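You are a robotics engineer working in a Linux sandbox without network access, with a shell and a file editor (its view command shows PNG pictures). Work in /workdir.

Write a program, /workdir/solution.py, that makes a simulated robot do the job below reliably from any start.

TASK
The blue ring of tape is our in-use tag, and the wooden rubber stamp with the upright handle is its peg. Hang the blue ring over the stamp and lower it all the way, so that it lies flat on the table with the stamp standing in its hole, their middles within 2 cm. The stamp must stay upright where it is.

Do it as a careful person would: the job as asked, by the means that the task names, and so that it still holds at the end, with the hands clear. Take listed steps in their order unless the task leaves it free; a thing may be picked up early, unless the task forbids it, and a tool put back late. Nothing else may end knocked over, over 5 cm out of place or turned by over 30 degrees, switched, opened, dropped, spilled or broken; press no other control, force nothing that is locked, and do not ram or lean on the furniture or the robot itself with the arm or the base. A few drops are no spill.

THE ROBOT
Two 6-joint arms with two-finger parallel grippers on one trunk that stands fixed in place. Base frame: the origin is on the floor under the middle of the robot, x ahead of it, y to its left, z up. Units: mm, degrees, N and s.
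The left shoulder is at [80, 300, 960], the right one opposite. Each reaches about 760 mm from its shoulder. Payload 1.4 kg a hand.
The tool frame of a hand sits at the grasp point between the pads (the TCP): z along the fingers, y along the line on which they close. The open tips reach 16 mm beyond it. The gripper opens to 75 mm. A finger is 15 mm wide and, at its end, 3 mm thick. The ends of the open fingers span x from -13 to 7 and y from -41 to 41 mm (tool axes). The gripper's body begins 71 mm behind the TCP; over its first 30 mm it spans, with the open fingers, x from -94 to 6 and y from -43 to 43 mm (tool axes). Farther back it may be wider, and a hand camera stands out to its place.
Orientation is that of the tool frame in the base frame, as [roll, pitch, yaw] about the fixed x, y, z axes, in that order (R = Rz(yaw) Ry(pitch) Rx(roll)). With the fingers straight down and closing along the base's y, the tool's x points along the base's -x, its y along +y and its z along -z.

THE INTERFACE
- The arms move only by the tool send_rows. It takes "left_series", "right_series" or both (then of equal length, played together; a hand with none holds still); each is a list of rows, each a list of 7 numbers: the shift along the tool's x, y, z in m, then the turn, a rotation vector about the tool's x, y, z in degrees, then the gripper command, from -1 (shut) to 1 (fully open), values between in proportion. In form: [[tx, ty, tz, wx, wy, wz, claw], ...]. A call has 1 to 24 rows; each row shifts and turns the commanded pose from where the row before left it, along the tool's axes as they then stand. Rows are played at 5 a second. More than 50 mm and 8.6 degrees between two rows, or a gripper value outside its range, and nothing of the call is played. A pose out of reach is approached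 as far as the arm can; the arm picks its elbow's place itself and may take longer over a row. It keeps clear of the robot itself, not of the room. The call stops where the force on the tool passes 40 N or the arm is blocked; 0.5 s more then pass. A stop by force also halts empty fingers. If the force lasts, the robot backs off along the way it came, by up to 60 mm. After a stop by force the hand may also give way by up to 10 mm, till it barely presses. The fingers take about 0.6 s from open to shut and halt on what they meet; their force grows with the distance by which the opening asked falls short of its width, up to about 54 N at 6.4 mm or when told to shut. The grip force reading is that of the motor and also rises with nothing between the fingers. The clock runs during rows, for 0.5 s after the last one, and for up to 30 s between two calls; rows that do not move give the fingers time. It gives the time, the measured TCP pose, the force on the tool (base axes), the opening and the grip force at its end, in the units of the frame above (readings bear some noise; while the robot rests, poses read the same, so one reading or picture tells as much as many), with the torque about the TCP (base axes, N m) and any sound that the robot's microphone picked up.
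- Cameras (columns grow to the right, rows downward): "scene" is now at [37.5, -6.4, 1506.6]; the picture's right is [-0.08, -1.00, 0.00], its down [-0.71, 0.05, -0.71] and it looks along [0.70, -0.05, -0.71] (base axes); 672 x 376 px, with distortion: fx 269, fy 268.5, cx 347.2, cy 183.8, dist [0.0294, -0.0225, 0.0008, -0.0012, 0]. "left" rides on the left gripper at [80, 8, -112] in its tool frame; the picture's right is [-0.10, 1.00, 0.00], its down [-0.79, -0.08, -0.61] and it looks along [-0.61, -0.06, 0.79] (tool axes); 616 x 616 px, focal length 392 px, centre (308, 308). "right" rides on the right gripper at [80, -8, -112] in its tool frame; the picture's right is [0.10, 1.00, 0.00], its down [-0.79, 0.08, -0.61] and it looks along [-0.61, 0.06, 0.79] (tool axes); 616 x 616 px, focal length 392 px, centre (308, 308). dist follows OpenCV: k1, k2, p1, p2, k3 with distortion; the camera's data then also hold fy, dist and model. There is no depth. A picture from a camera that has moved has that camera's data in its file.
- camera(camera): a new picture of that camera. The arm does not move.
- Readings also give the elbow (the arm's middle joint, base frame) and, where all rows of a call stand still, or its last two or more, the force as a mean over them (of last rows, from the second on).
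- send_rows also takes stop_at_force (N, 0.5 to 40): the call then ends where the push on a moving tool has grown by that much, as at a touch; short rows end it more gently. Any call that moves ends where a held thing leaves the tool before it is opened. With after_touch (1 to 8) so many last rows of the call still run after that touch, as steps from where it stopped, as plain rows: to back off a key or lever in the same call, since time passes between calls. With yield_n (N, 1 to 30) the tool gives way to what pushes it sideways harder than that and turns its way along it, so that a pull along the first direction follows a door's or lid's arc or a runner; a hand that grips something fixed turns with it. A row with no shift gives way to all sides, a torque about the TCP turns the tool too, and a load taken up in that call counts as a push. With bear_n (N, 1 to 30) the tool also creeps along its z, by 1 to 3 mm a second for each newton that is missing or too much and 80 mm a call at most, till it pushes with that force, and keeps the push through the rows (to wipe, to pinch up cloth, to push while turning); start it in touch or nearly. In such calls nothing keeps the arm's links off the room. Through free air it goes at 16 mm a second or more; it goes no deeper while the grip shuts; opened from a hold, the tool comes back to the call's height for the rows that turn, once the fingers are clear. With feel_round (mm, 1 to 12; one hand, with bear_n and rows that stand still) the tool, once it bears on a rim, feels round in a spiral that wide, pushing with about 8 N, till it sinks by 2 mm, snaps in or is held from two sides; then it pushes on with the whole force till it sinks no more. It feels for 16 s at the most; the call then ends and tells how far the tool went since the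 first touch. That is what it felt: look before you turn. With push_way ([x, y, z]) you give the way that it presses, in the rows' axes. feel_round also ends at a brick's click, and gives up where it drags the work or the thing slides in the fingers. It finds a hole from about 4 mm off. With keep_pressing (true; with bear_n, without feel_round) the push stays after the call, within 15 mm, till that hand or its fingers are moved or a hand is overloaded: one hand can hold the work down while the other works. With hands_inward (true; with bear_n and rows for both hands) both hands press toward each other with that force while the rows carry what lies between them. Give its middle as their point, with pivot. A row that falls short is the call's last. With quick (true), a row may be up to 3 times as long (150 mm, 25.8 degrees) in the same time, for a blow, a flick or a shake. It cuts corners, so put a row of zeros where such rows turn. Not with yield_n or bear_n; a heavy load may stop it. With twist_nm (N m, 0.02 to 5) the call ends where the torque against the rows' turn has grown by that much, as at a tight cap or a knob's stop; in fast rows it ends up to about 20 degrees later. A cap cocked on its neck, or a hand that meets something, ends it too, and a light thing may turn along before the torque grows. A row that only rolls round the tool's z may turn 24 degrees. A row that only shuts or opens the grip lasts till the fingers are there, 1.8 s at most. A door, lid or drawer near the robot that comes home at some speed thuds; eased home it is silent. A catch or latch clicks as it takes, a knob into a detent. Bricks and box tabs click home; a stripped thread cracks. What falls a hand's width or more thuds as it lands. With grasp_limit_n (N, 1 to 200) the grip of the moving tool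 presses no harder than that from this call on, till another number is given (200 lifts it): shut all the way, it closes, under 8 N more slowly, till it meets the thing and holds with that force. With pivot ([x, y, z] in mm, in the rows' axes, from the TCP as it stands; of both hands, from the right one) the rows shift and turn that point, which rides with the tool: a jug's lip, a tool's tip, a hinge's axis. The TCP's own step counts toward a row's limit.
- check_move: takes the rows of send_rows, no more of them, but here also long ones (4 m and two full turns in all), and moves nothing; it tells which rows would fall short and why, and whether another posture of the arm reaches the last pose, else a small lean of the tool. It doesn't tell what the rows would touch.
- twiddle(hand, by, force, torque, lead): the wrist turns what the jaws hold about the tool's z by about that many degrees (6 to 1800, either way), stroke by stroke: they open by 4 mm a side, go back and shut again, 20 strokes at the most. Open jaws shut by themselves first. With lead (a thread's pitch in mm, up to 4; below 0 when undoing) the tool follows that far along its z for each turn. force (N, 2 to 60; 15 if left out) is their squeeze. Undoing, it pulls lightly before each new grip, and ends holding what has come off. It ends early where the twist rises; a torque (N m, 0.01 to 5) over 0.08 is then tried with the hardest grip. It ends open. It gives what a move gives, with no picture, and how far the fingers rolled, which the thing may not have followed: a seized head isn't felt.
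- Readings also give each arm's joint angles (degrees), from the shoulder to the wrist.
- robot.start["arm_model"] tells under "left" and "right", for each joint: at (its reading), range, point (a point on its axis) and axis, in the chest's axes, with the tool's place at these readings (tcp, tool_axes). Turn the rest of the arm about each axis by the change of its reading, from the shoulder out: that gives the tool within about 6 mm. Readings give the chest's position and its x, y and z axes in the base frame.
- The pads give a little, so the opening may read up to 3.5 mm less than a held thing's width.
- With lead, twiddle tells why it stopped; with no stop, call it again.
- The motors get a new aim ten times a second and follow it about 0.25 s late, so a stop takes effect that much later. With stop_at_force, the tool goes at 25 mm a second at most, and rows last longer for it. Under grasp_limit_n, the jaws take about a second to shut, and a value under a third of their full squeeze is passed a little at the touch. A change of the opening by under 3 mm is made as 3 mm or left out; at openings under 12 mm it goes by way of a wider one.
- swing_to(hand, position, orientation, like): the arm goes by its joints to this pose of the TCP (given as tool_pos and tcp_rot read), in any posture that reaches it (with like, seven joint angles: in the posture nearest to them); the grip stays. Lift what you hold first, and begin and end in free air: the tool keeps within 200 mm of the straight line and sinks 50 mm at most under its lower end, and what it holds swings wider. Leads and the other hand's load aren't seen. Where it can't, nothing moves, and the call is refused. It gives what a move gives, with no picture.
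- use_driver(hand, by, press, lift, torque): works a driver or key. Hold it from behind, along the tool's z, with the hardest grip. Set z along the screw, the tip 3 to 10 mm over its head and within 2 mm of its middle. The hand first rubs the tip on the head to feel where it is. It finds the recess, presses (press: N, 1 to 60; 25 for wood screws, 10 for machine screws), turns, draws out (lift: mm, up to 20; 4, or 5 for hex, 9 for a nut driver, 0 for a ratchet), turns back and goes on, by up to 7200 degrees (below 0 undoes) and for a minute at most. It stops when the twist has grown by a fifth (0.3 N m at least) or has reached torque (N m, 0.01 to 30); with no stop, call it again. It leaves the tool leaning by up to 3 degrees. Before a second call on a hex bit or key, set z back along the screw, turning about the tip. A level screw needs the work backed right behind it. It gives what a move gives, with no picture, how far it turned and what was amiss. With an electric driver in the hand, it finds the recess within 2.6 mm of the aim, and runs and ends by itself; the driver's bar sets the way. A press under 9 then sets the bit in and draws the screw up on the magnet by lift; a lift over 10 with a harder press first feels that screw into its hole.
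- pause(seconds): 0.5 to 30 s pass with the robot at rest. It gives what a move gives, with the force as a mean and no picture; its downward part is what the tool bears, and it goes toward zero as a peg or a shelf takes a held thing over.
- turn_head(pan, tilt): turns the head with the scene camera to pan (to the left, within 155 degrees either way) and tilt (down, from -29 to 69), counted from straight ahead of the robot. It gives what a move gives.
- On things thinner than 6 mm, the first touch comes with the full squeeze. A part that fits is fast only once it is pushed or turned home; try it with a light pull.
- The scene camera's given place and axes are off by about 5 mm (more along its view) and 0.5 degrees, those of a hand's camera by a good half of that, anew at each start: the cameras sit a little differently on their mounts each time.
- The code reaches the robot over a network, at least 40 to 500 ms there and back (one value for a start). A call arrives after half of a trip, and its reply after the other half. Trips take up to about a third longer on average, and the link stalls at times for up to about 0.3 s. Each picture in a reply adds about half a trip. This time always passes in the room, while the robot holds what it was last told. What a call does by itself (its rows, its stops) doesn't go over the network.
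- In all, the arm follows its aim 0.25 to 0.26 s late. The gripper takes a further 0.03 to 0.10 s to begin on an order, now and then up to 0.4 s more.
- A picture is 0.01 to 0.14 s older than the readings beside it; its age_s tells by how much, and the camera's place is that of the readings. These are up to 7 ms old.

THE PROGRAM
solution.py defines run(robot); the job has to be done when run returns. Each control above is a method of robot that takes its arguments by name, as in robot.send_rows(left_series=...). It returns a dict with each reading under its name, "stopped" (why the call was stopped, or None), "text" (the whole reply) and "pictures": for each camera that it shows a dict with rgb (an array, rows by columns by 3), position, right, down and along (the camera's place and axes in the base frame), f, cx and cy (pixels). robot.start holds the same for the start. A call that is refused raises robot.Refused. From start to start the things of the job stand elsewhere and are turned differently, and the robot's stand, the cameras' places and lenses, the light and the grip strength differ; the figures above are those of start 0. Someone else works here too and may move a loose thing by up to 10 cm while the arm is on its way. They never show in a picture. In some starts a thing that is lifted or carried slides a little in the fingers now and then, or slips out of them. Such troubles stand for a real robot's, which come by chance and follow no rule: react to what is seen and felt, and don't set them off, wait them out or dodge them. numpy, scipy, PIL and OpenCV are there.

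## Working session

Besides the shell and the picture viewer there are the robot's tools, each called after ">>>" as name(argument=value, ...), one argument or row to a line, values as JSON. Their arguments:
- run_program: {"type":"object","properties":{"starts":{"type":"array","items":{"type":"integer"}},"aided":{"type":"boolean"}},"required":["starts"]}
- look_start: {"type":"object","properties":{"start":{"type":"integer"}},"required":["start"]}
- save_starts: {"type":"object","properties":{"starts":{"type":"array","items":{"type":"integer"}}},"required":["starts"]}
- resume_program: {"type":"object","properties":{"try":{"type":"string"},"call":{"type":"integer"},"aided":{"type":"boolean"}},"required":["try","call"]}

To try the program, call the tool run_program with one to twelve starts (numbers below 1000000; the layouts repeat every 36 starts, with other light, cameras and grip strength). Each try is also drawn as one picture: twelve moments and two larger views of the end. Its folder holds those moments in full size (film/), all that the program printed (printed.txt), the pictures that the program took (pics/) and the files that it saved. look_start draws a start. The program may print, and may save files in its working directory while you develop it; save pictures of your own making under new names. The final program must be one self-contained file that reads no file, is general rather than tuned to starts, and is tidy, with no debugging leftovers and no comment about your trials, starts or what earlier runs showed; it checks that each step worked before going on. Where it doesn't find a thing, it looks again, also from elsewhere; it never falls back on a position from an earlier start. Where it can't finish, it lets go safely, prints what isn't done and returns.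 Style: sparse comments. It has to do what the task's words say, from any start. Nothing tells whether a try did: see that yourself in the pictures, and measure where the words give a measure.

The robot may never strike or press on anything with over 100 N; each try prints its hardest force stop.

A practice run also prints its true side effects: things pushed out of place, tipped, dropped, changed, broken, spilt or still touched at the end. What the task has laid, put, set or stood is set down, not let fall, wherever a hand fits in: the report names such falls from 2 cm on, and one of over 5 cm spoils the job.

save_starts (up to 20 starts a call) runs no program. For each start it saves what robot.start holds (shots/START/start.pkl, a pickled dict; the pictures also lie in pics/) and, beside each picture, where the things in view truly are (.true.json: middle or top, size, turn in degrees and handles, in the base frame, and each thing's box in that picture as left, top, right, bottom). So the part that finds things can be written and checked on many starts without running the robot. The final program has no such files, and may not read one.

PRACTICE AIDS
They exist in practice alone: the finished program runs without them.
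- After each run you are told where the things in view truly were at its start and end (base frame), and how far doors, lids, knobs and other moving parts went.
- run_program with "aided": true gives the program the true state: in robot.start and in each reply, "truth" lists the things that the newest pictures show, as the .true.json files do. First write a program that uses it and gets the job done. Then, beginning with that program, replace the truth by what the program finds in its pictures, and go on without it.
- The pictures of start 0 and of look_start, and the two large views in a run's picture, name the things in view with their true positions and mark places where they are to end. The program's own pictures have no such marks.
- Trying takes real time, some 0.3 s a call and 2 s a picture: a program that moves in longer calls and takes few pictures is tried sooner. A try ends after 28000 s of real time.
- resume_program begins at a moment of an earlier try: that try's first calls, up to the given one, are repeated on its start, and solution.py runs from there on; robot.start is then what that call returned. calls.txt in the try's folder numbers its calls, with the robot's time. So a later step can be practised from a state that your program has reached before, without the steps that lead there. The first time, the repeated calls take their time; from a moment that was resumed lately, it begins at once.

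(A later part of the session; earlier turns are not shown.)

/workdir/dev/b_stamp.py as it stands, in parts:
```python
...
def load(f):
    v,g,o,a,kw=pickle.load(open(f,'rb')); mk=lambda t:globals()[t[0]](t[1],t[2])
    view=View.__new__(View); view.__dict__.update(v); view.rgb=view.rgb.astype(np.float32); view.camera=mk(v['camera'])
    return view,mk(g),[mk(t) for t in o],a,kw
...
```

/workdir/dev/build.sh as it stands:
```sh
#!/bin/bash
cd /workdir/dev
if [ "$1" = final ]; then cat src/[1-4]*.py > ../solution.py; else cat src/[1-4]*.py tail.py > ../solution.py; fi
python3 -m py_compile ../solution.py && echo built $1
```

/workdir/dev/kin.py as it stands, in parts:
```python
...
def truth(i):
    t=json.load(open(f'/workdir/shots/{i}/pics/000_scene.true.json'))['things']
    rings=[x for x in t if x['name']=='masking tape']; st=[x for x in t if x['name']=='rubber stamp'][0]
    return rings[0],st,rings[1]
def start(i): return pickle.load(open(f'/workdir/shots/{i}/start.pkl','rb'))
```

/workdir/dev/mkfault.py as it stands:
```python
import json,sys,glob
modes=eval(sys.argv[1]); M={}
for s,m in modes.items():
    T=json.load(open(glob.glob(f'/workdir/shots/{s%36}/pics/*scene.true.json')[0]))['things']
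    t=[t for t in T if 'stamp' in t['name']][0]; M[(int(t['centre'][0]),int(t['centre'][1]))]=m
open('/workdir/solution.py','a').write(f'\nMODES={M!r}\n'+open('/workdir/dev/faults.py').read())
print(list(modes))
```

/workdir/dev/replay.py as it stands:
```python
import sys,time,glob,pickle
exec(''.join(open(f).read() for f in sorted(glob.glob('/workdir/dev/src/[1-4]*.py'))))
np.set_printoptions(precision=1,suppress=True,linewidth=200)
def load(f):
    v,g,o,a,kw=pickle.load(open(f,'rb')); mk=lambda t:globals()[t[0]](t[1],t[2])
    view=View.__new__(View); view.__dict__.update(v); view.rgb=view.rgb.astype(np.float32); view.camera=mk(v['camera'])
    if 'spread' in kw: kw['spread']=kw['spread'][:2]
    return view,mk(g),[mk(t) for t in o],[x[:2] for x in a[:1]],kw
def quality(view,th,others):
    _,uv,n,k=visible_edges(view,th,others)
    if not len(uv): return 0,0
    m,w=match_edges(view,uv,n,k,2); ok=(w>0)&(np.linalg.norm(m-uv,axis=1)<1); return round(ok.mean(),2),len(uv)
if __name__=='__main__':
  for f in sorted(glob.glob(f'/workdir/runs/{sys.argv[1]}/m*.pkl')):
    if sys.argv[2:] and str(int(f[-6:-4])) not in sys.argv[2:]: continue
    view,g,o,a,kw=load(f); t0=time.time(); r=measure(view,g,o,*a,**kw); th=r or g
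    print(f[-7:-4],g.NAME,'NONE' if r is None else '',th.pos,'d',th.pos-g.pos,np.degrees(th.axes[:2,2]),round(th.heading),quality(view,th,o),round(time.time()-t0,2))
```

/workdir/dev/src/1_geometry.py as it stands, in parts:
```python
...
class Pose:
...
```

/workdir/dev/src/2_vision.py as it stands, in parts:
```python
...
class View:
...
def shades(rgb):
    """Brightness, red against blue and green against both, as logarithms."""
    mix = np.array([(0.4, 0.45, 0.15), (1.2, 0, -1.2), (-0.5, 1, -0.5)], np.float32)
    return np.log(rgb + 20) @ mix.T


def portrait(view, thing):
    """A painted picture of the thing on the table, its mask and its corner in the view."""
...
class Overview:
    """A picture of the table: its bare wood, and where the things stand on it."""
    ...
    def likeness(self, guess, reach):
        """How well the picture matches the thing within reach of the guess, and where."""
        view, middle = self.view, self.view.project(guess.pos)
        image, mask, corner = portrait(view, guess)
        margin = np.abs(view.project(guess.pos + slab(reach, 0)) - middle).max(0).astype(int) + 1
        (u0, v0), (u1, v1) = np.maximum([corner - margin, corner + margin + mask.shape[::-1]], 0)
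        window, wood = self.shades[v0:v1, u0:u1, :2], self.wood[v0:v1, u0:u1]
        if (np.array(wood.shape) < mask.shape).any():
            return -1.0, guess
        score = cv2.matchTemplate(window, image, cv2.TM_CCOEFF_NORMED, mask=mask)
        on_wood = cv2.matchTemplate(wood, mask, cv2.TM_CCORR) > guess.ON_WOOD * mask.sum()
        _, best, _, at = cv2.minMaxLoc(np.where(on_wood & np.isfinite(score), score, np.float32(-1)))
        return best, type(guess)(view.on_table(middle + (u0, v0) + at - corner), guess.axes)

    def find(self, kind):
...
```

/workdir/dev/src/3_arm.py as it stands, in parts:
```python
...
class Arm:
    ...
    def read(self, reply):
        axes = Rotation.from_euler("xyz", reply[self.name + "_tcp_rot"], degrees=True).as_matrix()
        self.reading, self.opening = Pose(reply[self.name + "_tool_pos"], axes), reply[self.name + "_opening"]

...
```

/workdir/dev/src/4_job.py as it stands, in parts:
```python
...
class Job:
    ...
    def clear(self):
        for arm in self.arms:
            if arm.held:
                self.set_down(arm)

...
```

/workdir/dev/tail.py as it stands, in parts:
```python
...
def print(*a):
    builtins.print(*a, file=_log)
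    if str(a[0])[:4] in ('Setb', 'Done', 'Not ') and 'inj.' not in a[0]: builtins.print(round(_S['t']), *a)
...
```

```bash
cd /workdir/dev; cat t_scene.py; echo ------; cat t_fp.py; echo -----; cat tail.py; ls /workdir /workdir/runs 2>/dev/null | head -80; ls /workdir/shots | wc -l
```

```text
import sys,time
exec(open('src/1_geometry.py').read()+open('src/2_vision.py').read())
from kin import start,truth
np.set_printoptions(precision=1,suppress=True,linewidth=200)
ims=[]
for i in range(int(sys.argv[1]),int(sys.argv[2])):
    v=View(start(i)['pictures']['scene']); r,s,c=truth(i); t0=time.time(); o=Overview(v)
    log=[]; L=o.likeness
    def rec(g,reach):
        m=L(g,reach); log.append(m); return m
    o.likeness=rec; out=[]; T=[]
    for kind,t in ((Ring,r),(Stamp,s)):
        log.clear(); th=o.find(kind)
        good=max([m[0] for m in log if np.linalg.norm(m[1].pos[:2]-t['centre'][:2])<35],default=-1)
        bad=max([m for m in log if np.linalg.norm(m[1].pos[:2]-t['centre'][:2])>=35],key=lambda m:m[0])
        out.append(f"{good:.2f} bad {bad[0]:.2f} {bad[1].pos[:2].round()} err {None if th is None else (th.pos[:2]-t['centre'][:2],round(th.heading))}")
        if th: T.append(th)
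    print(i,*out,round(time.time()-t0,1),sep=' | ')
    taken,roomy=o.chart(T)
    im=v.rgb.astype(np.uint8)[...,::-1].copy(); im[o.wood==0]//=2
    for P,c in((taken,(0,0,255)),(roomy,(0,255,0))):
        for u in v.project(P).round().astype(int):
            if 0<=u[0]<672 and 0<=u[1]<376: im[u[1],u[0]]=c
    ims.append(im)
cv2.imwrite(f'/workdir/view/sc{sys.argv[1]}.png',np.vstack([np.hstack(ims[i:i+3]) for i in range(0,len(ims),3)]))
------
from replay import *
import json
def pic(p):
    d=json.load(open(p[:-4]+'.json')); d['rgb']=cv2.imread(p)[...,::-1]; return d
if __name__=='__main__':
  for n in ('008','056'):
    o=Overview(View(pic(f'/workdir/runs/030_start352/pics/{n}_scene.png')))
    for yaw,p in ((80,(557,537)),(-80,(583,17)),(-100,(583,17))):
        s,t=o.likeness(Stamp((*p,900),yawed(yaw)),20); print(n,p,round(s,3),t.pos,o.view.project(t.pos))
  im=cv2.imread('/workdir/runs/030_start352/pics/056_scene.png'); u,v=o.view.project(np.array([557,537,900.])).astype(int); cv2.circle(im,(int(u),int(v)),22,(0,0,255),1)
  cv2.imwrite('/workdir/view/a.png',cv2.resize(im,None,fx=2,fy=2,interpolation=cv2.INTER_CUBIC))
-----


# ================= development logging =================
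import pickle, time, sys, traceback
np.set_printoptions(precision=1, suppress=True, linewidth=220)
import builtins
_log = open('log.txt', 'w', buffering=1)
def print(*a):
    builtins.print(*a, file=_log)
    if str(a[0])[:4] in ('Setb', 'Done', 'Not ') and 'inj.' not in a[0]: builtins.print(round(_S['t']), *a)
_S = dict(n=0, truth=None, t=0)
class _Spy:
    def __init__(s, r): s.r = r; s.start = r.start; s.Refused = r.Refused; _S['truth'] = r.start.get('truth')
    def __getattr__(s, k):
        f = getattr(s.r, k)
        def call(**kw):
            rep = f(**kw)
            if rep.get('truth'): _S['truth'] = rep['truth']
            _S['t'] = rep.get('time_s', _S['t']); _S['rep'] = rep
            return rep
        return call
def _tr():
    T = _S['truth'] or []
    return ' '.join(f"[{t['name'][:4]} {t['centre']} t{t.get('tilt')}" + (f" y{t['yaw']}]" if 'stamp' in t['name'] else ']') for t in T if 'table' not in t['name'] and 'centre' in t)
_send = Arm.send
def _dsend(self, steps):
    try: _send(self, steps)
    finally:
        a = self.at; r = _S['rep']
        print(f"   {_S['t']:6.1f} {self.name[0]} n{len(steps)} at", a.pos, f"h{a.heading:.0f} t{a.tilt:.1f} bias", self.aimed.pos - a.pos, twist(self.aimed.axes @ a.axes.T), f"sl{self.slack(self.aim):.0f} e{r[self.name + '_joint angles'][1:5]} o{self.opening} g{r[self.name + '_gripper_force']} F", r[self.name + '_force'], r['stopped'] or '')
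Arm.send = _dsend
_measure = measure
def _dmeasure(view, guess, others=(), *a, **kw):
    t0 = time.process_time(); res = _measure(view, guess, others, *a, **kw); _S['n'] += 1
    th = res or guess
    _, uv, n, k = visible_edges(view, th, others); q = 0
    im = cv2.resize(view.rgb[..., ::-1].astype(np.uint8), None, fx=1.5, fy=1.5)
    if len(uv):
        m, w = match_edges(view, uv, n, k, 2); ok = (w > 0) & (np.linalg.norm(m - uv, axis=1) < 1); q = ok.mean()
        for p, o in zip(uv, ok): cv2.circle(im, tuple(int(v) for v in ((p + .5) * 1.5 - .5) * 16), 14, (0, 255, 0) if o else (0, 0, 255), -1, cv2.LINE_AA, 4)
    cv2.imwrite(f"m{_S['n']:02d}.jpg", im[::-1, ::-1])
    f = lambda t: (type(t).__name__, t.pos, t.axes)
    v = dict(view.__dict__); v['rgb'] = view.rgb.astype(np.float16); v['camera'] = f(view.camera)
    pickle.dump((v, f(guess), [f(o) for o in others], a, kw), open(f"m{_S['n']:02d}.pkl", 'wb'))
    print(f" M{_S['n']} {guess.NAME}", 'NONE' if res is None else '', th.pos, f"d{th.pos - guess.pos} tilt {np.degrees(th.axes[:2, 2])} h{th.heading:.0f} q{q:.2f}/{len(uv)} {time.process_time() - t0:.1f}s", _tr())
    return res
measure = _dmeasure
def _wrap(cls, name, after=None):
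    f = getattr(cls, name)
    def g(self, *a, **kw):
        print('>>', name, _S['t']); r = f(self, *a, **kw)
        if after: print('<<', name, *after(self, r))
        return r
    setattr(cls, name, g)
_wrap(Job, 'survey', lambda s, r: (s.ring.pos, s.stamp.pos, round(s.stamp.heading), _tr()))
_gp = lambda g: (g.pos, twist(g.axes @ np.diag([-1., 1, -1])))
_wrap(Job, 'plan', lambda s, r: (r[0].name, *_gp(r[1]), 'relay' * int(r[2])))
_wrap(Job, 'pick', lambda s, r: [(a.name, 'grip', *_gp(a.grip), 'skew', twist(a.skew.axes)) for a in s.arms if a.held][0])
_wrap(Job, 'hang', lambda s, r: ('skews', [twist(a.skew.axes) for a in s.arms]))
_wrap(Job, 'set_down'); _wrap(Job, 'put_back', lambda s, r: (r,)); _wrap(Arm, 'let_go'); _wrap(Job, 'examine', lambda s, r: ('done', s.done, 'apart', round(apart(s.ring, s.stamp), 1), 'dz', round(s.ring.pos[2] - s.stamp.pos[2], 1)))
_run = run
def run(robot):
    _run(_Spy(robot))
/workdir:
__pycache__
dev
pics
runs
shots
solution.py
start0
view

/workdir/runs:
002_start1
004_start0
005_start0
006_start0
007_start0
008_start1
008_start16
008_start21
008_start6
009_start6
010_start6
011_start25
011_start32
011_start6
011_start7
012_start38
012_start39
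012_start40
012_start41
012_start44
012_start45
012_start46
012_start47
012_start48
012_start49
012_start50
012_start53
013_start72
013_start73
013_start74
013_start75
013_start76
013_start77
013_start80
013_start81
013_start82
013_start84
013_start85
013_start86
014_start123
014_start124
014_start126
014_start127
014_start128
014_start129
014_start130
014_start131
014_start132
014_start134
014_start135
014_start136
015_start137
015_start138
015_start139
015_start141
015_start142
015_start143
015_start150
015_start151
015_start155
015_start161
015_start165
015_start176
016_start180
016_start181
016_start183
016_start185
016_start187
016_start189
36
```

```bash
cd /workdir/dev; cat > t_gain.py <<'EOF'
import sys,time,json,glob
exec(open('src/1_geometry.py').read()+open('src/2_vision.py').read())
from kin import start,truth
np.set_printoptions(precision=2,suppress=True,linewidth=200)
def gain(o,t):
    image,mask,corner=portrait(o.view,t)
    (u0,v0)=corner; h,w=mask.shape
    win=o.shades[v0:v0+h,u0:u0+w,:2]
    if win.shape[:2]!=mask.shape: return -1
    a=win[mask>0]-win[mask>0].mean(0); b=image[mask>0]-image[mask>0].mean(0)
    return (a*b).sum()/(b*b).sum()
def pic(p):
    d=json.load(open(p[:-4]+'.json')); d['rgb']=cv2.imread(p)[...,::-1]; return d
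G=[]
for i in range(36):
    v=View(start(i)['pictures']['scene']); r,s,c=truth(i); o=Overview(v)
    log=[]; L=o.likeness
    def rec(g,reach):
        m=L(g,reach); log.append(m); return m
    o.likeness=rec; out=[]
    for kind,t in ((Ring,r),(Stamp,s)):
        log.clear(); th=o.find(kind)
        good=max([m for m in log if np.linalg.norm(m[1].pos[:2]-t['centre'][:2])<35],key=lambda m:m[0])
        bad=max([m for m in log if np.linalg.norm(m[1].pos[:2]-t['centre'][:2])>=35],key=lambda m:m[0])
        out+= [good[0],gain(o,good[1]),bad[0],gain(o,bad[1])]
    G.append(out); print(i,np.array(out))
G=np.array(G); print(G.min(0),G.max(0))
o=Overview(View(pic('/workdir/runs/030_start352/pics/056_scene.png')))
t=o.find(Stamp); print(t.pos,o.likeness(t,8)[0],gain(o,t))
EOF
python3 t_gain.py
```

```text
0 [0.93 0.8  0.35 0.17 0.91 0.89 0.66 0.22]
1 [0.84 0.76 0.31 0.16 0.87 0.88 0.61 1.39]
2 [0.93 0.79 0.33 0.2  0.9  0.89 0.64 1.44]
3 [0.95 0.86 0.31 0.18 0.9  0.9  0.68 0.16]
4 [0.93 0.78 0.32 0.16 0.89 0.88 0.62 1.48]
5 [0.93 0.77 0.37 0.19 0.92 0.85 0.64 1.55]
6 [0.95 0.83 0.33 0.19 0.88 0.88 0.69 0.14]
7 [0.92 0.78 0.31 0.19 0.88 0.95 0.66 0.11]
8 [0.87 0.68 0.28 0.18 0.9  0.85 0.62 1.41]
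9 [0.92 0.71 0.37 0.18 0.92 0.95 0.67 0.1 ]
10 [0.94 0.81 0.32 0.16 0.9  0.84 0.69 0.19]
11 [0.95 0.85 0.32 0.08 0.87 0.89 0.63 1.7 ]
12 [0.93 0.77 0.33 0.16 0.91 0.89 0.7  0.07]
13 [0.94 0.82 0.35 0.19 0.9  0.9  0.61 1.64]
14 [0.94 0.85 0.28 0.15 0.87 0.86 0.64 0.09]
15 [0.93 0.77 0.32 0.06 0.91 0.85 0.63 0.23]
16 [0.93 0.74 0.35 0.17 0.9  0.92 0.69 0.12]
17 [0.86 0.69 0.32 0.08 0.87 1.   0.6  1.31]
18 [0.67 0.47 0.3  0.21 0.89 0.91 0.61 1.41]
19 [0.65 0.48 0.34 0.2  0.9  0.92 0.64 1.19]
20 [0.89 0.71 0.33 0.18 0.9  0.85 0.62 1.39]Traceback (most recent call last):
  File "/workdir/dev/t_gain.py", line 23, in <module>
    good=max([m for m in log if np.linalg.norm(m[1].pos[:2]-t['centre'][:2])<35],key=lambda m:m[0])
ValueError: max() iterable argument is empty
```

```bash
cd /workdir/dev; python3 - <<'EOF'
s=open('t_gain.py').read()
s=s.replace("<35],key=lambda m:m[0])","<35],key=lambda m:m[0],default=None)")
s=s.replace("out+= [good[0],gain(o,good[1]),","out+= [good[0] if good else np.nan,gain(o,good[1]) if good else np.nan,")
s=s.replace("range(36)","range(21,36)").replace("G.min(0),G.max(0)","np.nanmin(G,0),np.nanmax(G,0)")
open('t_gain.py','w').write(s)
EOF
python3 t_gain.py
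```

```text
21 [0.92 0.78 0.27 0.11  nan  nan 0.66 0.08]
22 [0.89 0.75 0.32 0.18 0.89 0.79 0.61 1.41]
23 [0.94 0.84 0.36 0.19 0.88 0.86 0.61 0.2 ]
24 [0.94 0.8  0.34 0.18 0.9  0.88 0.64 0.22]
25 [0.94 0.77 0.33 0.17 0.89 0.97 0.67 0.17]
26 [0.93 0.81 0.29 0.2  0.83 0.85 0.62 1.3 ]
27 [0.94 0.81 0.3  0.21 0.9  0.93 0.61 1.62]
28 [0.95 0.8  0.35 0.2  0.89 0.9  0.64 1.65]
29 [0.89 0.76 0.32 0.17 0.86 0.89 0.59 1.52]
30 [0.95 0.86 0.32 0.17 0.9  0.91 0.65 0.11]
31 [0.94 0.8  0.34 0.18 0.91 0.85 0.61 1.16]
32 [0.95 0.86 0.37 0.19 0.91 0.86 0.64 0.12]
33 [0.96 0.86 0.31 0.17 0.9  0.89 0.66 0.18]
34 [0.95 0.86 0.29 0.15 0.89 0.86 0.6  1.41]
35 [0.95 0.84 0.33 0.19 0.9  0.76 0.67 0.22]
[0.89 0.75 0.27 0.11 0.83 0.76 0.59 0.08] [0.96 0.86 0.37 0.21 0.91 0.97 0.67 1.65]
[557.24 537.44 900.  ] 0.7363105416297913 0.09236542
```

```bash
cd /workdir/dev; python3 - <<'EOF'
p='src/2_vision.py'; s=open(p).read()
old="""        _, best, _, at = cv2.minMaxLoc(np.where(on_wood & np.isfinite(score), score, np.float32(-1)))
"""
new="""        pattern = (image - image[mask > 0].mean(0)) * mask[..., None]
        vivid = cv2.matchTemplate(window, pattern, cv2.TM_CCORR) > 0.3 * (pattern ** 2).sum()
        _, best, _, at = cv2.minMaxLoc(np.where(on_wood & vivid & np.isfinite(score), score, np.float32(-1)))
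"""
assert old in s; open(p,'w').write(s.replace(old,new))
s=open('t_scene.py').read()
s=s.replace("key=lambda m:m[0])\n        out","key=lambda m:m[0],default=(-1,Pose((0,0,0))))\n        out")
open('t_scene.py','w').write(s)
EOF
python3 t_scene.py 0 36; ./build.sh; python3 - <<'EOF'
import os,json,glob
os.chdir('/workdir/dev')
exec(open('src/1_geometry.py').read()+open('src/2_vision.py').read())
def pic(p):
    d=json.load(open(p[:-4]+'.json')); d['rgb']=cv2.imread(p)[...,::-1]; return d
for p in sorted(glob.glob('/workdir/runs/030_start352/pics/*_scene.png')):
    o=Overview(View(pic(p))); r,s=o.find(Ring),o.find(Stamp)
    print(p[-13:], r and r.pos.round(), s and s.pos.round())
EOF
```

```text
0 | 0.93 bad -1.00 [ 688. -698.] err (array([2.7, 2.2]), 0) | 0.91 bad 0.59 [398. 425.] err (array([2.6, 4.7]), -100) | 3.3
1 | 0.84 bad -1.00 [ 694. -825.] err (array([1.8, 1.9]), 0) | 0.87 bad 0.61 [874. 682.] err (array([ 6.1, -0.3]), -80) | 3.2
2 | 0.93 bad -1.00 [ 701. -709.] err (array([1.6, 5. ]), 0) | 0.90 bad 0.64 [ 439. -233.] err (array([0.3, 5.2]), -80) | 2.8
3 | 0.95 bad -1.00 [ 676. -697.] err (array([12.4,  3. ]), 0) | 0.90 bad 0.64 [ 505. -260.] err (array([9.5, 7.7]), -80) | 3.5
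4 | 0.93 bad -1.00 [ 919. -568.] err (array([-2.2, -9.7]), 0) | 0.89 bad 0.62 [ 620. -478.] err (array([ 0.2, -7.4]), -100) | 3.5
5 | 0.93 bad -1.00 [ 587. -714.] err (array([ 3.4, -3.1]), 0) | 0.92 bad 0.64 [ 630. -435.] err (array([ 2.2, -5. ]), -100) | 3.2
6 | 0.95 bad -1.00 [ 833. -718.] err (array([-8.4, 14.7]), 0) | 0.88 bad 0.63 [750. 492.] err (array([-7.6, 14. ]), -80) | 2.8
7 | 0.92 bad -1.00 [ 691. -699.] err (array([-13. ,   4.2]), 0) | 0.88 bad 0.61 [ 625. -433.] err (array([-14.8,   1.7]), -80) | 3.4
8 | 0.87 bad -1.00 [ 716. -720.] err (array([-1.8, -2.3]), 0) | 0.90 bad 0.62 [ 547. -307.] err (array([-1.7, -4.9]), -100) | 2.7
9 | 0.92 bad -1.00 [ 692. -700.] err (array([-0.4, -0.3]), 0) | 0.92 bad 0.62 [ 541. -301.] err (array([3.9, 0.8]), -100) | 2.7
10 | 0.94 bad -1.00 [ 724. -857.] err (array([ 7. , -7.3]), 0) | 0.90 bad 0.61 [ 446. -296.] err (array([ 6.7, -6.2]), -80) | 2.9
11 | 0.95 bad -1.00 [ 711. -717.] err (array([-9.2,  4. ]), 0) | 0.87 bad 0.63 [ 529. -285.] err (array([-8.4,  2. ]), -80) | 2.3
12 | 0.93 bad -1.00 [ 552. -697.] err (array([-9.3, -3.7]), 0) | 0.91 bad 0.60 [ 436. -313.] err (array([-11.5,  -4.4]), -80) | 3.7
13 | 0.94 bad -1.00 [ 807. -820.] err (array([-3.6,  8.5]), 0) | 0.90 bad 0.61 [ 538. -295.] err (array([-4.3,  7.8]), -80) | 2.9
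14 | 0.94 bad -1.00 [ 587. -716.] err (array([ 1.7, -2.2]), 0) | 0.87 bad 0.59 [ 445. -292.] err (array([-5.1, -4.1]), -80) | 3.2
15 | 0.93 bad -1.00 [ 825. -831.] err (array([11.4,  0.5]), 0) | 0.91 bad 0.61 [ 551. -279.] err (array([9.6, 1.5]), -100) | 3.0
16 | 0.93 bad -1.00 [ 697. -704.] err (array([-12.5,   6.3]), 0) | 0.90 bad 0.61 [895. 783.] err (array([-10.1,   3.7]), -80) | 3.4
17 | 0.86 bad -1.00 [ 704. -711.] err (array([-5.4, -0.4]), 0) | 0.87 bad 0.60 [ 537. -288.] err (array([-2. , -2.5]), -80) | 2.6
18 | 0.67 bad -1.00 [ 684. -819.] err (array([-3.6,  5.1]), 0) | 0.89 bad 0.61 [402. 349.] err (array([-5.2,  4.5]), -80) | 3.1
19 | 0.65 bad -1.00 [ 696. -829.] err (array([-4.5,  3.5]), 0) | 0.90 bad 0.64 [569. 397.] err (array([-4.3, -2.1]), -80) | 3.3
20 | 0.89 bad -1.00 [ 604. -733.] err (array([-3.6, 10. ]), 0) | 0.90 bad 0.62 [ 542. -277.] err (array([-3.2,  9.9]), -80) | 2.6
21 | 0.92 bad -1.00 [798. -74.] err (array([ -4. , -10.2]), 0) | -1.00 bad 0.49 [438. 506.] err None | 2.7
22 | 0.89 bad -1.00 [ 609. -878.] err (array([-9. ,  1.4]), 0) | 0.89 bad 0.61 [ 541. -294.] err (array([-6.3, -0.3]), -80) | 2.8
23 | 0.94 bad -1.00 [ 796. -571.] err (array([-12.9,  -3.8]), 0) | 0.88 bad 0.60 [ 532. -295.] err (array([-8.8, -5.2]), -80) | 3.4
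24 | 0.94 bad -1.00 [ 942. -830.] err (array([ 3.6, -2.9]), 0) | 0.90 bad 0.61 [ 440. -300.] err (array([ 3.8, -2.8]), -100) | 4.2
25 | 0.94 bad -1.00 [ 801. -815.] err (array([-1.7,  8.4]), 0) | 0.89 bad 0.62 [ 542. -292.] err (array([-2.3,  5.8]), -80) | 3.4
26 | 0.93 bad -1.00 [ 591. -721.] err (array([12.4, -4.4]), 0) | 0.83 bad 0.62 [ 444. -239.] err (array([ 8.5, -4.2]), -80) | 3.8
27 | 0.94 bad -1.00 [ 598. -725.] err (array([-8.4, -3. ]), 0) | 0.90 bad 0.61 [ 437. -304.] err (array([-8.1, -2.4]), -100) | 3.5
28 | 0.95 bad -1.00 [ 601. -730.] err (array([-2.4,  0.6]), 0) | 0.89 bad 0.64 [ 629. -412.] err (array([-3.4, -1.9]), -80) | 3.3
29 | 0.89 bad -1.00 [ 595. -720.] err (array([ 6.2, -3.9]), 0) | 0.86 bad 0.59 [ 452. -302.] err (array([ 6.5, -3.6]), -100) | 3.7
30 | 0.95 bad -1.00 [ 675. -571.] err (array([-5.9, -5.5]), 0) | 0.90 bad 0.61 [ 613. -467.] err (array([-7.3, -5.5]), -100) | 4.0
31 | 0.94 bad -1.00 [ 554. -698.] err (array([0.8, 3.6]), 0) | 0.91 bad 0.61 [613. 481.] err (array([2.2, 2.5]), -80) | 3.8
32 | 0.95 bad -1.00 [ 919. -696.] err (array([ 3.2, -7.3]), 0) | 0.91 bad 0.61 [ 545. -319.] err (array([ 4.1, -5.3]), -80) | 3.1
33 | 0.96 bad -1.00 [ 577. -706.] err (array([-5.2,  0.4]), 0) | 0.90 bad 0.61 [ 438. -301.] err (array([-5.5, -1.9]), -100) | 3.4
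34 | 0.95 bad -1.00 [ 599. -728.] err (array([-6.4,  4.5]), 0) | 0.89 bad 0.60 [ 432. -226.] err (array([-6.8,  5.6]), -80) | 2.7
35 | 0.95 bad -1.00 [ 599. -727.] err (array([ 0.5, -6.4]), 0) | 0.90 bad 0.63 [ 634. -455.] err (array([ 0.6, -7.3]), -80) | 3.4
built
000_scene.png [ 547. -187.  900.] [593.  19. 900.]
008_scene.png [ 547. -187.  900.] [593.  19. 900.]
056_scene.png [599.  -5. 900.] None
067_scene.png [599.  -5. 900.] None
070_scene.png [594.   1. 900.] None
072_scene.png [598. -12. 900.] None
094_scene.png [599.  -5. 900.] None
096_scene.png [593.   1. 900.] None
098_scene.png [598. -12. 900.] None
120_scene.png [599.  -5. 900.] None
122_scene.png [593.   0. 900.] None
124_scene.png [598. -12. 900.] None
145_scene.png [599.  -5. 900.] None
147_scene.png [593.   1. 900.] None
149_scene.png [598. -12. 900.] None
169_scene.png [599.  -5. 900.] None
171_scene.png [594.   1. 900.] None
173_scene.png [598. -12. 900.] None
193_scene.png [599.  -5. 900.] None
195_scene.png [594.   1. 900.] None
197_scene.png [598. -12. 900.] None
217_scene.png [599.  -5. 900.] None
219_scene.png [592.   1. 900.] None
221_scene.png [598. -12. 900.] None
240_scene.png [599.  -5. 900.] None
242_scene.png [594.   1. 900.] None
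250_scene.png [599.  -5. 900.] None
252_scene.png [594.   1. 900.] None
254_scene.png [598. -12. 900.] None
273_scene.png [599.  -5. 900.] None
275_scene.png [594.   1. 900.] None
277_scene.png [598. -12. 900.] None
296_scene.png [599.  -5. 900.] None
298_scene.png [593.   0. 900.] None
300_scene.png [598. -12. 900.] None
319_scene.png [599.  -5. 900.] None
321_scene.png [594.   1. 900.] None
323_scene.png [598. -12. 900.] None
342_scene.png [599.  -5. 900.] None
344_scene.png [594.   1. 900.] None
346_scene.png [598. -12. 900.] None
365_scene.png [599.  -5. 900.] None
367_scene.png [593.   0. 900.] None
369_scene.png [598. -12. 900.] None
388_scene.png [599.  -5. 900.] None
390_scene.png [594.   1. 900.] None
392_scene.png [598. -12. 900.] None
410_scene.png [599.  -5. 900.] None
412_scene.png [594.   1. 900.] None
414_scene.png [598. -12. 900.] None
432_scene.png [599.  -5. 900.] None
434_scene.png [594.   1. 900.] None
436_scene.png [598. -12. 900.] None
454_scene.png [599.  -5. 900.] None
456_scene.png [593.   1. 900.] None
458_scene.png [598. -12. 900.] None
476_scene.png [599.  -5. 900.] None
478_scene.png [593.   0. 900.] None
480_scene.png [598. -12. 900.] None
498_scene.png [599.  -5. 900.] None
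500_scene.png [593.   1. 900.] None
502_scene.png [598. -12. 900.] None
520_scene.png [599.  -5. 900.] None
522_scene.png [594.   1. 900.] None
524_scene.png [598. -12. 900.] None
542_scene.png [599.  -5. 900.] None
544_scene.png [593.   1. 900.] None
546_scene.png [598. -11. 900.] None
```

```bash
cd /workdir/dev; ./build.sh; python3 mkfault.py "{352:('drop',46,-12,-5),355:('drop',46,10,8),356:('drop',29,0,10),357:('ring',60,-60)}"; tail -5 ../solution.py; cat faults.py | head -70
```

```text
built
[352, 355, 356, 357]
def _fsurvey(job):
    _survey0(job); m = _mode['m']
    if m and m[0] == 'home' and not _mode['used']:
        _mode['used'] = True; job.home = job.home.moved(np.array([m[1], m[2], 0.])); job.arms[0].dropped = True
Job.survey = _fsurvey

# ================= development fault injection =================
import os, zlib
_mode = {}
_run2 = run
_hang, _steer, _pick, _carry = Job.hang, Arm.steer, Job.pick, Arm.carry
def run(robot):
    T = [t for t in robot.start['truth'] if 'stamp' in t['name']][0]
    key = (int(T['centre'][0]), int(T['centre'][1]))
    _mode.update(m=MODES.get(key), used=False, n=0)
    builtins.print('mode', _mode['m'], key)
    _run2(robot)
def _drop(arm):
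    _mode['used'] = True; print('!! injected drop'); arm.jaws = 40
    arm.robot.send_rows(**{arm.name + '_series': [[0, 0, 0, 0, 0, 0, 0.1]] * 4})
    arm.jaws = 0; arm.held = None; arm.dropped = True; arm.send([arm.aim] * 4)
    raise Trouble('injected drop')
def _fsteer(arm, goal, step, within=2.0, tries=4):
    m = _mode['m']
    if m and m[0] == 'drop' and not _mode['used'] and _mode.get('hanging') and goal.pos[2] - _mode['job'].stamp.pos[2] < m[1] + 8:
        _steer(arm, goal @ Pose((m[2], m[3], 0)), step, within, tries); _drop(arm)
    return _steer(arm, goal, step, within, tries)
def _fhang(job, arm):
    m = _mode['m']; _mode.update(job=job, hanging=True)
    if m and m[0] == 'stamp' and not _mode['used']:
        _mode['used'] = True; job.stamp = job.stamp.moved(np.array([m[1], m[2], 0.]))
    if m and m[0] == 'slid' and not _mode['used']:
        _mode['used'] = True; _mode['hanging'] = False; raise Trouble('injected slide')
    try: return _hang(job, arm)
    finally: _mode['hanging'] = False
def _fpick(job, arm, grip):
    m = _mode['m']
    if m and m[0] == 'ring' and not _mode['used']:
        _mode['used'] = True; job.ring = job.ring.moved(np.array([m[1], m[2], 0.]))
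    return _pick(job, arm, grip)
Arm.steer, Job.hang, Job.pick = _fsteer, _fhang, _fpick
_rise = Arm.rise
_rng = np.random.default_rng()
def _frise(arm, height=TRAVEL):
    m = _mode['m']
    if m and m[0] == 'slip' and arm.held and _mode['n'] < m[1] and arm.at.pos[2] < height - 40:
        _mode['n'] += 1; before = arm.at.pos
        goal = arm.aimed.moved((height - arm.at.pos[2]) * UP); st = arm.aimed
        k = _rng.integers(0, 3); claw = (arm.opening + 4.5) / 37.5 - 1
        poses = [arm.aim] + [arm.command(arm.leaned(st.moved(t * (goal.pos - st.pos)))) for t in (1/3, 2/3, 1, 1, 1, 1)]
        rows = [[*(a.inner(b.pos) / 1000).tolist(), *twist(a.axes.T @ b.axes).tolist(), claw if i >= k else -1] for i, (a, b) in enumerate(zip(poses, poses[1:]))]
        arm.read(arm.robot.send_rows(**{arm.name + '_series': rows})); arm.aim = arm.reading; arm.held = None
        arm.robot.pause(seconds=2); T = arm.robot.camera(camera='scene')['truth']
        builtins.print('slip', k, before[:2].round(), [(t['name'][:4], t['centre'], t.get('tilt')) for t in T if t['name'][:4] in ('mask', 'rubb')][:2])
        raise Trouble('inj')
    return _rise(arm, height)
Arm.rise = _frise
_fsend0 = Arm.send
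def _fsend(arm, path):
    m = _mode['m']
    if m and m[0] == 'carry' and not _mode['used'] and _mode.get('hanging') and arm.held and len(path) > 2:
        d = [apart(p @ arm.skew @ arm.grip.inverse(), _mode['job'].stamp) for p in path]
        if d[-1] < 60:
            _mode['used'] = True; claw = (arm.opening + 5) / 37.5 - 1
            poses = [arm.aim, *path] + [path[-1]] * 3; d += [0] * 3
            rows = [[*(a.inner(b.pos) / 1000).tolist(), *twist(a.axes.T @ b.axes).tolist(), claw if x < m[1] else -1] for x, a, b in zip(d, poses, poses[1:])]
            arm.read(arm.robot.send_rows(**{arm.name + '_series': rows})); arm.aim = arm.reading
            arm.robot.pause(seconds=2); T = arm.robot.camera(camera='scene')['truth']
            builtins.print('slip', [(t['name'][:4], t['centre'], t.get('tilt'), t.get('yaw')) for t in T if t['name'][:4] in ('mask', 'rubb')][:2])
            return _fsend0(arm, [arm.aim] * 4)
    return _fsend0(arm, path)
Arm.send = _fsend
_survey0 = Job.survey
def _fsurvey(job):
    _survey0(job); m = _mode['m']
```

>>> run_program(
  starts=[352,355,356,357],
  aided=true,
)

```text
start 352: the program ran to its end; ended at 173 s after 124 calls; force stops 0; side effects: none; picture: runs/031_start352/film.png
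truly, at the start (base frame, mm): masking tape middle [540.0, -189.0, 912.0], turned -136.0 degrees; work table top [820.0, 300.0, 900.0], turned -90.0 degrees; rubber stamp middle [583.0, 17.0, 939.0], turned -90.0 degrees; masking tape middle [600.0, 210.0, 912.0], turned -90.0 degrees
truly, at the end (base frame, mm): masking tape middle [583.0, 19.0, 912.0], turned -130.0 degrees; work table top [820.0, 300.0, 900.0], turned -90.0 degrees; rubber stamp middle [583.0, 17.0, 939.0], turned -90.0 degrees
mode ('drop', 46, -12, -5) (583, 17)
33 Setback: the blue ring is no longer where it was seen.
88 Setback: injected drop.
173 Done: the blue ring lies flat round the stamp.

start 355: the program ran to its end; ended at 145 s after 110 calls; force stops 0; side effects: none; picture: runs/031_start355/film.png
truly, at the start (base frame, mm): masking tape middle [535.0, -191.0, 912.0], turned 133.0 degrees; work table top [820.0, 300.0, 900.0], turned -90.0 degrees; rubber stamp middle [556.0, 49.0, 939.0], turned -90.0 degrees; masking tape middle [600.0, 210.0, 912.0], turned -90.0 degrees
truly, at the end (base frame, mm): masking tape middle [558.0, 48.0, 912.0], turned 171.0 degrees; work table top [820.0, 300.0, 900.0], turned -90.0 degrees; rubber stamp middle [556.0, 49.0, 939.0], turned -90.0 degrees
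mode ('drop', 46, 10, 8) (556, 49)
61 Setback: injected drop.
145 Done: the blue ring lies flat round the stamp.

start 356: the program ran to its end; ended at 283 s after 172 calls; force stops 0; side effects: none; picture: runs/031_start356/film.png
truly, at the start (base frame, mm): masking tape middle [577.0, -60.0, 912.0], turned 3.0 degrees; work table top [870.0, 350.0, 900.0], turned -90.0 degrees; rubber stamp middle [640.0, 132.0, 939.0], turned -90.0 degrees; masking tape middle [650.0, 260.0, 912.0], turned -90.0 degrees
truly, at the end (base frame, mm): masking tape middle [643.0, 139.0, 912.0], turned 14.0 degrees; work table top [870.0, 350.0, 900.0], turned -90.0 degrees; rubber stamp middle [645.0, 141.0, 939.0], turned -79.0 degrees
mode ('drop', 29, 0, 10) (640, 132)
91 Setback: injected drop.
204 Setback: the dropped ring has pushed the stamp aside.
282 Done: the blue ring lies flat round the stamp.

start 357: the program ran to its end; ended at 253 s after 123 calls; force stops 0; side effects: none; picture: runs/031_start357/film.png
truly, at the start (base frame, mm): masking tape middle [479.0, -74.0, 912.0], turned 39.0 degrees; work table top [820.0, 300.0, 900.0], turned -90.0 degrees; rubber stamp middle [556.0, 48.0, 939.0], turned -90.0 degrees; masking tape middle [600.0, 210.0, 912.0], turned -90.0 degrees
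truly, at the end (base frame, mm): masking tape middle [556.0, 46.0, 912.0], turned 35.0 degrees; work table top [820.0, 300.0, 900.0], turned -90.0 degrees; rubber stamp middle [556.0, 48.0, 939.0], turned -90.0 degrees
mode ('ring', 60, -60) (556, 48)
67 Setback: the blue ring is no longer where it was seen.
131 Setback: the blue ring is no longer where it was seen.
253 Done: the blue ring lies flat round the stamp.
```

```bash
cd /workdir/dev; ./build.sh final; cp ../solution.py final_v3.py; awk 'length>120{print FILENAME": "FNR}' ../solution.py; grep -nE "open\(|truth|pickle|imwrite|imread|sleep|import " ../solution.py; grep -n "#" ../solution.py; python3 -m pyflakes ../solution.py 2>&1 | head; wc -l ../solution.py; tail -18 ../solution.py
```

```text
built final
6:from contextlib import suppress
8:import cv2
9:import numpy as np
10:from scipy.ndimage import map_coordinates
11:from scipy.spatial import cKDTree
12:from scipy.spatial.transform import Rotation
25:# Kinds of edge, by the step in colour from outside to inside.
36:# ---------------------------------------------------------------- geometry
108:# ---------------------------------------------------------------- the two things
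109:# An edge is a row of point, tangent, inward direction and kind, in the thing's own frame.
234:# ---------------------------------------------------------------- pictures
461:# ---------------------------------------------------------------- arms
657:# ---------------------------------------------------------------- the job
665:# The ring's way down: height, distance short of the stamp, length of a step, error allowed.
715:            if ring and self.stamp and not stamp and apart(ring, self.stamp) < 130:  # The ring may hide it.
831:                    with suppress(Trouble):  # The ring may hide too much of it for a fit.
906:    for aside in (0, 20, -20) * 8:  # Each new attempt looks from another side.
python3.13: No module named pyflakes
915 ../solution.py
            with suppress(Trouble, self.robot.Refused):
                if arm.held:
                    arm.lay(Pose(arm.at.pos * (1, 1, 0) + (TABLE - 15) * UP, arm.at.axes))
                arm.park()


def run(robot):
    job, done = Job(robot), False
    for aside in (0, 20, -20) * 8:  # Each new attempt looks from another side.
        try:
            done = job.attempt(aside)
        except (Trouble, robot.Refused) as trouble:
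            print(f"Setback: {trouble}.")
        if done:
            break
    job.withdraw()
    print("Done: the blue ring lies flat round the stamp." if done else
          "Not done: the blue ring does not lie flat round the stamp in its place.")
```

>>> run_program(
  starts=[1024,1025,1026,1027,1028,1029,1030,1031,1032,1033,1034,1035],
)

```text
start 1024: the program ran to its end; ended at 85 s after 65 calls; force stops 0; side effects: none; picture: runs/032_start1024/film.png
truly, at the start (base frame, mm): masking tape middle [533.0, -90.0, 912.0], turned 103.0 degrees; work table top [820.0, 350.0, 900.0], turned -90.0 degrees; rubber stamp middle [600.0, 112.0, 939.0], turned -90.0 degrees; masking tape middle [600.0, 260.0, 912.0], turned -90.0 degrees
truly, at the end (base frame, mm): masking tape middle [601.0, 108.0, 912.0], turned 94.0 degrees; work table top [820.0, 350.0, 900.0], turned -90.0 degrees; rubber stamp middle [600.0, 112.0, 939.0], turned -90.0 degrees
Done: the blue ring lies flat round the stamp.

start 1025: the program ran to its end; ended at 100 s after 76 calls; force stops 0; side effects: none; picture: runs/032_start1025/film.png
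truly, at the start (base frame, mm): masking tape middle [634.0, -189.0, 912.0], turned -74.0 degrees; work table top [870.0, 300.0, 900.0], turned -90.0 degrees; rubber stamp middle [627.0, -51.0, 939.0], turned -90.0 degrees; masking tape middle [650.0, 210.0, 912.0], turned -90.0 degrees
truly, at the end (base frame, mm): masking tape middle [627.0, -50.0, 912.0], turned -38.0 degrees; work table top [870.0, 300.0, 900.0], turned -90.0 degrees; rubber stamp middle [627.0, -51.0, 939.0], turned -90.0 degrees
Done: the blue ring lies flat round the stamp.

start 1026: the program ran to its end; ended at 83 s after 66 calls; force stops 0; side effects: none; picture: runs/032_start1026/film.png
truly, at the start (base frame, mm): masking tape middle [443.0, -229.0, 912.0], turned -56.0 degrees; work table top [770.0, 250.0, 900.0], turned -90.0 degrees; rubber stamp middle [459.0, -99.0, 939.0], turned -90.0 degrees; masking tape middle [550.0, 160.0, 912.0], turned -90.0 degrees
truly, at the end (base frame, mm): masking tape middle [460.0, -97.0, 912.0], turned -21.0 degrees; work table top [770.0, 250.0, 900.0], turned -90.0 degrees; rubber stamp middle [459.0, -99.0, 939.0], turned -90.0 degrees
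Done: the blue ring lies flat round the stamp.

start 1027: the program ran to its end; ended at 122 s after 78 calls; force stops 0; side effects: none; picture: runs/032_start1027/film.png
truly, at the start (base frame, mm): masking tape middle [435.0, -214.0, 912.0], turned 13.0 degrees; work table top [770.0, 250.0, 900.0], turned -90.0 degrees; rubber stamp middle [518.0, 9.0, 939.0], turned -90.0 degrees; masking tape middle [550.0, 160.0, 912.0], turned -90.0 degrees
truly, at the end (base frame, mm): masking tape middle [517.0, 11.0, 912.0], turned 73.0 degrees; work table top [770.0, 250.0, 900.0], turned -90.0 degrees; rubber stamp middle [518.0, 9.0, 939.0], turned -90.0 degrees
Setback: the blue ring is no longer where it was seen.
Done: the blue ring lies flat round the stamp.

start 1028: the program ran to its end; ended at 89 s after 78 calls; force stops 0; side effects: none; picture: runs/032_start1028/film.png
truly, at the start (base frame, mm): masking tape middle [598.0, -187.0, 912.0], turned -106.0 degrees; work table top [870.0, 300.0, 900.0], turned -90.0 degrees; rubber stamp middle [541.0, -3.0, 939.0], turned -90.0 degrees; masking tape middle [650.0, 210.0, 912.0], turned -90.0 degrees
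truly, at the end (base frame, mm): masking tape middle [542.0, -2.0, 912.0], turned -51.0 degrees; work table top [870.0, 300.0, 900.0], turned -90.0 degrees; rubber stamp middle [541.0, -3.0, 939.0], turned -90.0 degrees
Done: the blue ring lies flat round the stamp.

start 1029: the program ran to its end; ended at 71 s after 63 calls; force stops 0; side effects: none; picture: runs/032_start1029/film.png
truly, at the start (base frame, mm): masking tape middle [495.0, 438.0, 912.0], turned -45.0 degrees; rubber stamp middle [409.0, 539.0, 939.0], turned -45.0 degrees; masking tape middle [276.0, 643.0, 912.0], turned -45.0 degrees
truly, at the end (base frame, mm): masking tape middle [409.0, 539.0, 912.0], turned -81.0 degrees; work table top [368.0, 863.0, 900.0], turned -45.0 degrees; rubber stamp middle [409.0, 539.0, 939.0], turned -45.0 degrees; masking tape middle [276.0, 643.0, 912.0], turned -45.0 degrees
Done: the blue ring lies flat round the stamp.

start 1030: the program ran to its end; ended at 141 s after 82 calls; force stops 0; side effects: none; picture: runs/032_start1030/film.png
truly, at the start (base frame, mm): masking tape middle [619.0, -197.0, 912.0], turned 129.0 degrees; work table top [870.0, 300.0, 900.0], turned -90.0 degrees; rubber stamp middle [524.0, -3.0, 939.0], turned -90.0 degrees; masking tape middle [650.0, 210.0, 912.0], turned -90.0 degrees
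truly, at the end (base frame, mm): masking tape middle [524.0, -3.0, 912.0], turned 179.0 degrees; work table top [870.0, 300.0, 900.0], turned -90.0 degrees; rubber stamp middle [524.0, -3.0, 939.0], turned -90.0 degrees
Setback: the blue ring is no longer where it was seen.
Done: the blue ring lies flat round the stamp.

start 1031: the program ran to its end; ended at 164 s after 128 calls; force stops 0; side effects: none; picture: runs/032_start1031/film.png
truly, at the start (base frame, mm): masking tape middle [623.0, -64.0, 912.0], turned 4.0 degrees; work table top [870.0, 300.0, 900.0], turned -90.0 degrees; rubber stamp middle [581.0, 78.0, 939.0], turned -90.0 degrees; masking tape middle [650.0, 210.0, 912.0], turned -90.0 degrees
truly, at the end (base frame, mm): masking tape middle [582.0, 78.0, 912.0], turned 2.0 degrees; work table top [870.0, 300.0, 900.0], turned -90.0 degrees; rubber stamp middle [581.0, 78.0, 939.0], turned -90.0 degrees
Done: the blue ring lies flat round the stamp.

start 1032: the program ran to its end; ended at 113 s after 87 calls; force stops 0; side effects: none; picture: runs/032_start1032/film.png
truly, at the start (base frame, mm): masking tape middle [579.0, -148.0, 912.0], turned -44.0 degrees; work table top [820.0, 300.0, 900.0], turned -90.0 degrees; rubber stamp middle [543.0, 44.0, 939.0], turned -90.0 degrees; masking tape middle [600.0, 210.0, 912.0], turned -90.0 degrees
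truly, at the end (base frame, mm): masking tape middle [544.0, 45.0, 912.0], turned -15.0 degrees; work table top [820.0, 300.0, 900.0], turned -90.0 degrees; rubber stamp middle [543.0, 44.0, 939.0], turned -90.0 degrees
Setback: the blue ring is no longer where it was seen.
Done: the blue ring lies flat round the stamp.

start 1033: the program ran to its end; ended at 102 s after 70 calls; force stops 0; side effects: none; picture: runs/032_start1033/film.png
truly, at the start (base frame, mm): masking tape middle [594.0, -118.0, 912.0], turned -116.0 degrees; work table top [870.0, 250.0, 900.0], turned -90.0 degrees; rubber stamp middle [630.0, 0.0, 939.0], turned -90.0 degrees; masking tape middle [650.0, 160.0, 912.0], turned -90.0 degrees
truly, at the end (base frame, mm): masking tape middle [630.0, 1.0, 912.0], turned -89.0 degrees; work table top [870.0, 250.0, 900.0], turned -90.0 degrees; rubber stamp middle [631.0, 0.0, 939.0], turned -92.0 degrees
Done: the blue ring lies flat round the stamp.

start 1034: the program ran to its end; ended at 100 s after 73 calls; force stops 0; side effects: none; picture: runs/032_start1034/film.png
truly, at the start (base frame, mm): masking tape middle [563.0, -155.0, 912.0], turned -167.0 degrees; work table top [770.0, 350.0, 900.0], turned -90.0 degrees; rubber stamp middle [410.0, 153.0, 939.0], turned -90.0 degrees; masking tape middle [550.0, 260.0, 912.0], turned -90.0 degrees
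truly, at the end (base frame, mm): masking tape middle [411.0, 154.0, 912.0], turned -110.0 degrees; work table top [770.0, 350.0, 900.0], turned -90.0 degrees; rubber stamp middle [410.0, 153.0, 939.0], turned -90.0 degrees
Done: the blue ring lies flat round the stamp.

start 1035: the program ran to its end; ended at 124 s after 81 calls; force stops 0; side effects: none; picture: runs/032_start1035/film.png
truly, at the start (base frame, mm): masking tape middle [574.0, -182.0, 912.0], turned -164.0 degrees; work table top [820.0, 300.0, 900.0], turned -90.0 degrees; rubber stamp middle [544.0, 35.0, 939.0], turned -90.0 degrees; masking tape middle [600.0, 210.0, 912.0], turned -90.0 degrees
truly, at the end (base frame, mm): masking tape middle [544.0, 36.0, 912.0], turned -102.0 degrees; work table top [820.0, 300.0, 900.0], turned -90.0 degrees; rubber stamp middle [544.0, 35.0, 939.0], turned -90.0 degrees
Setback: the blue ring is no longer where it was seen.
Done: the blue ring lies flat round the stamp.
```

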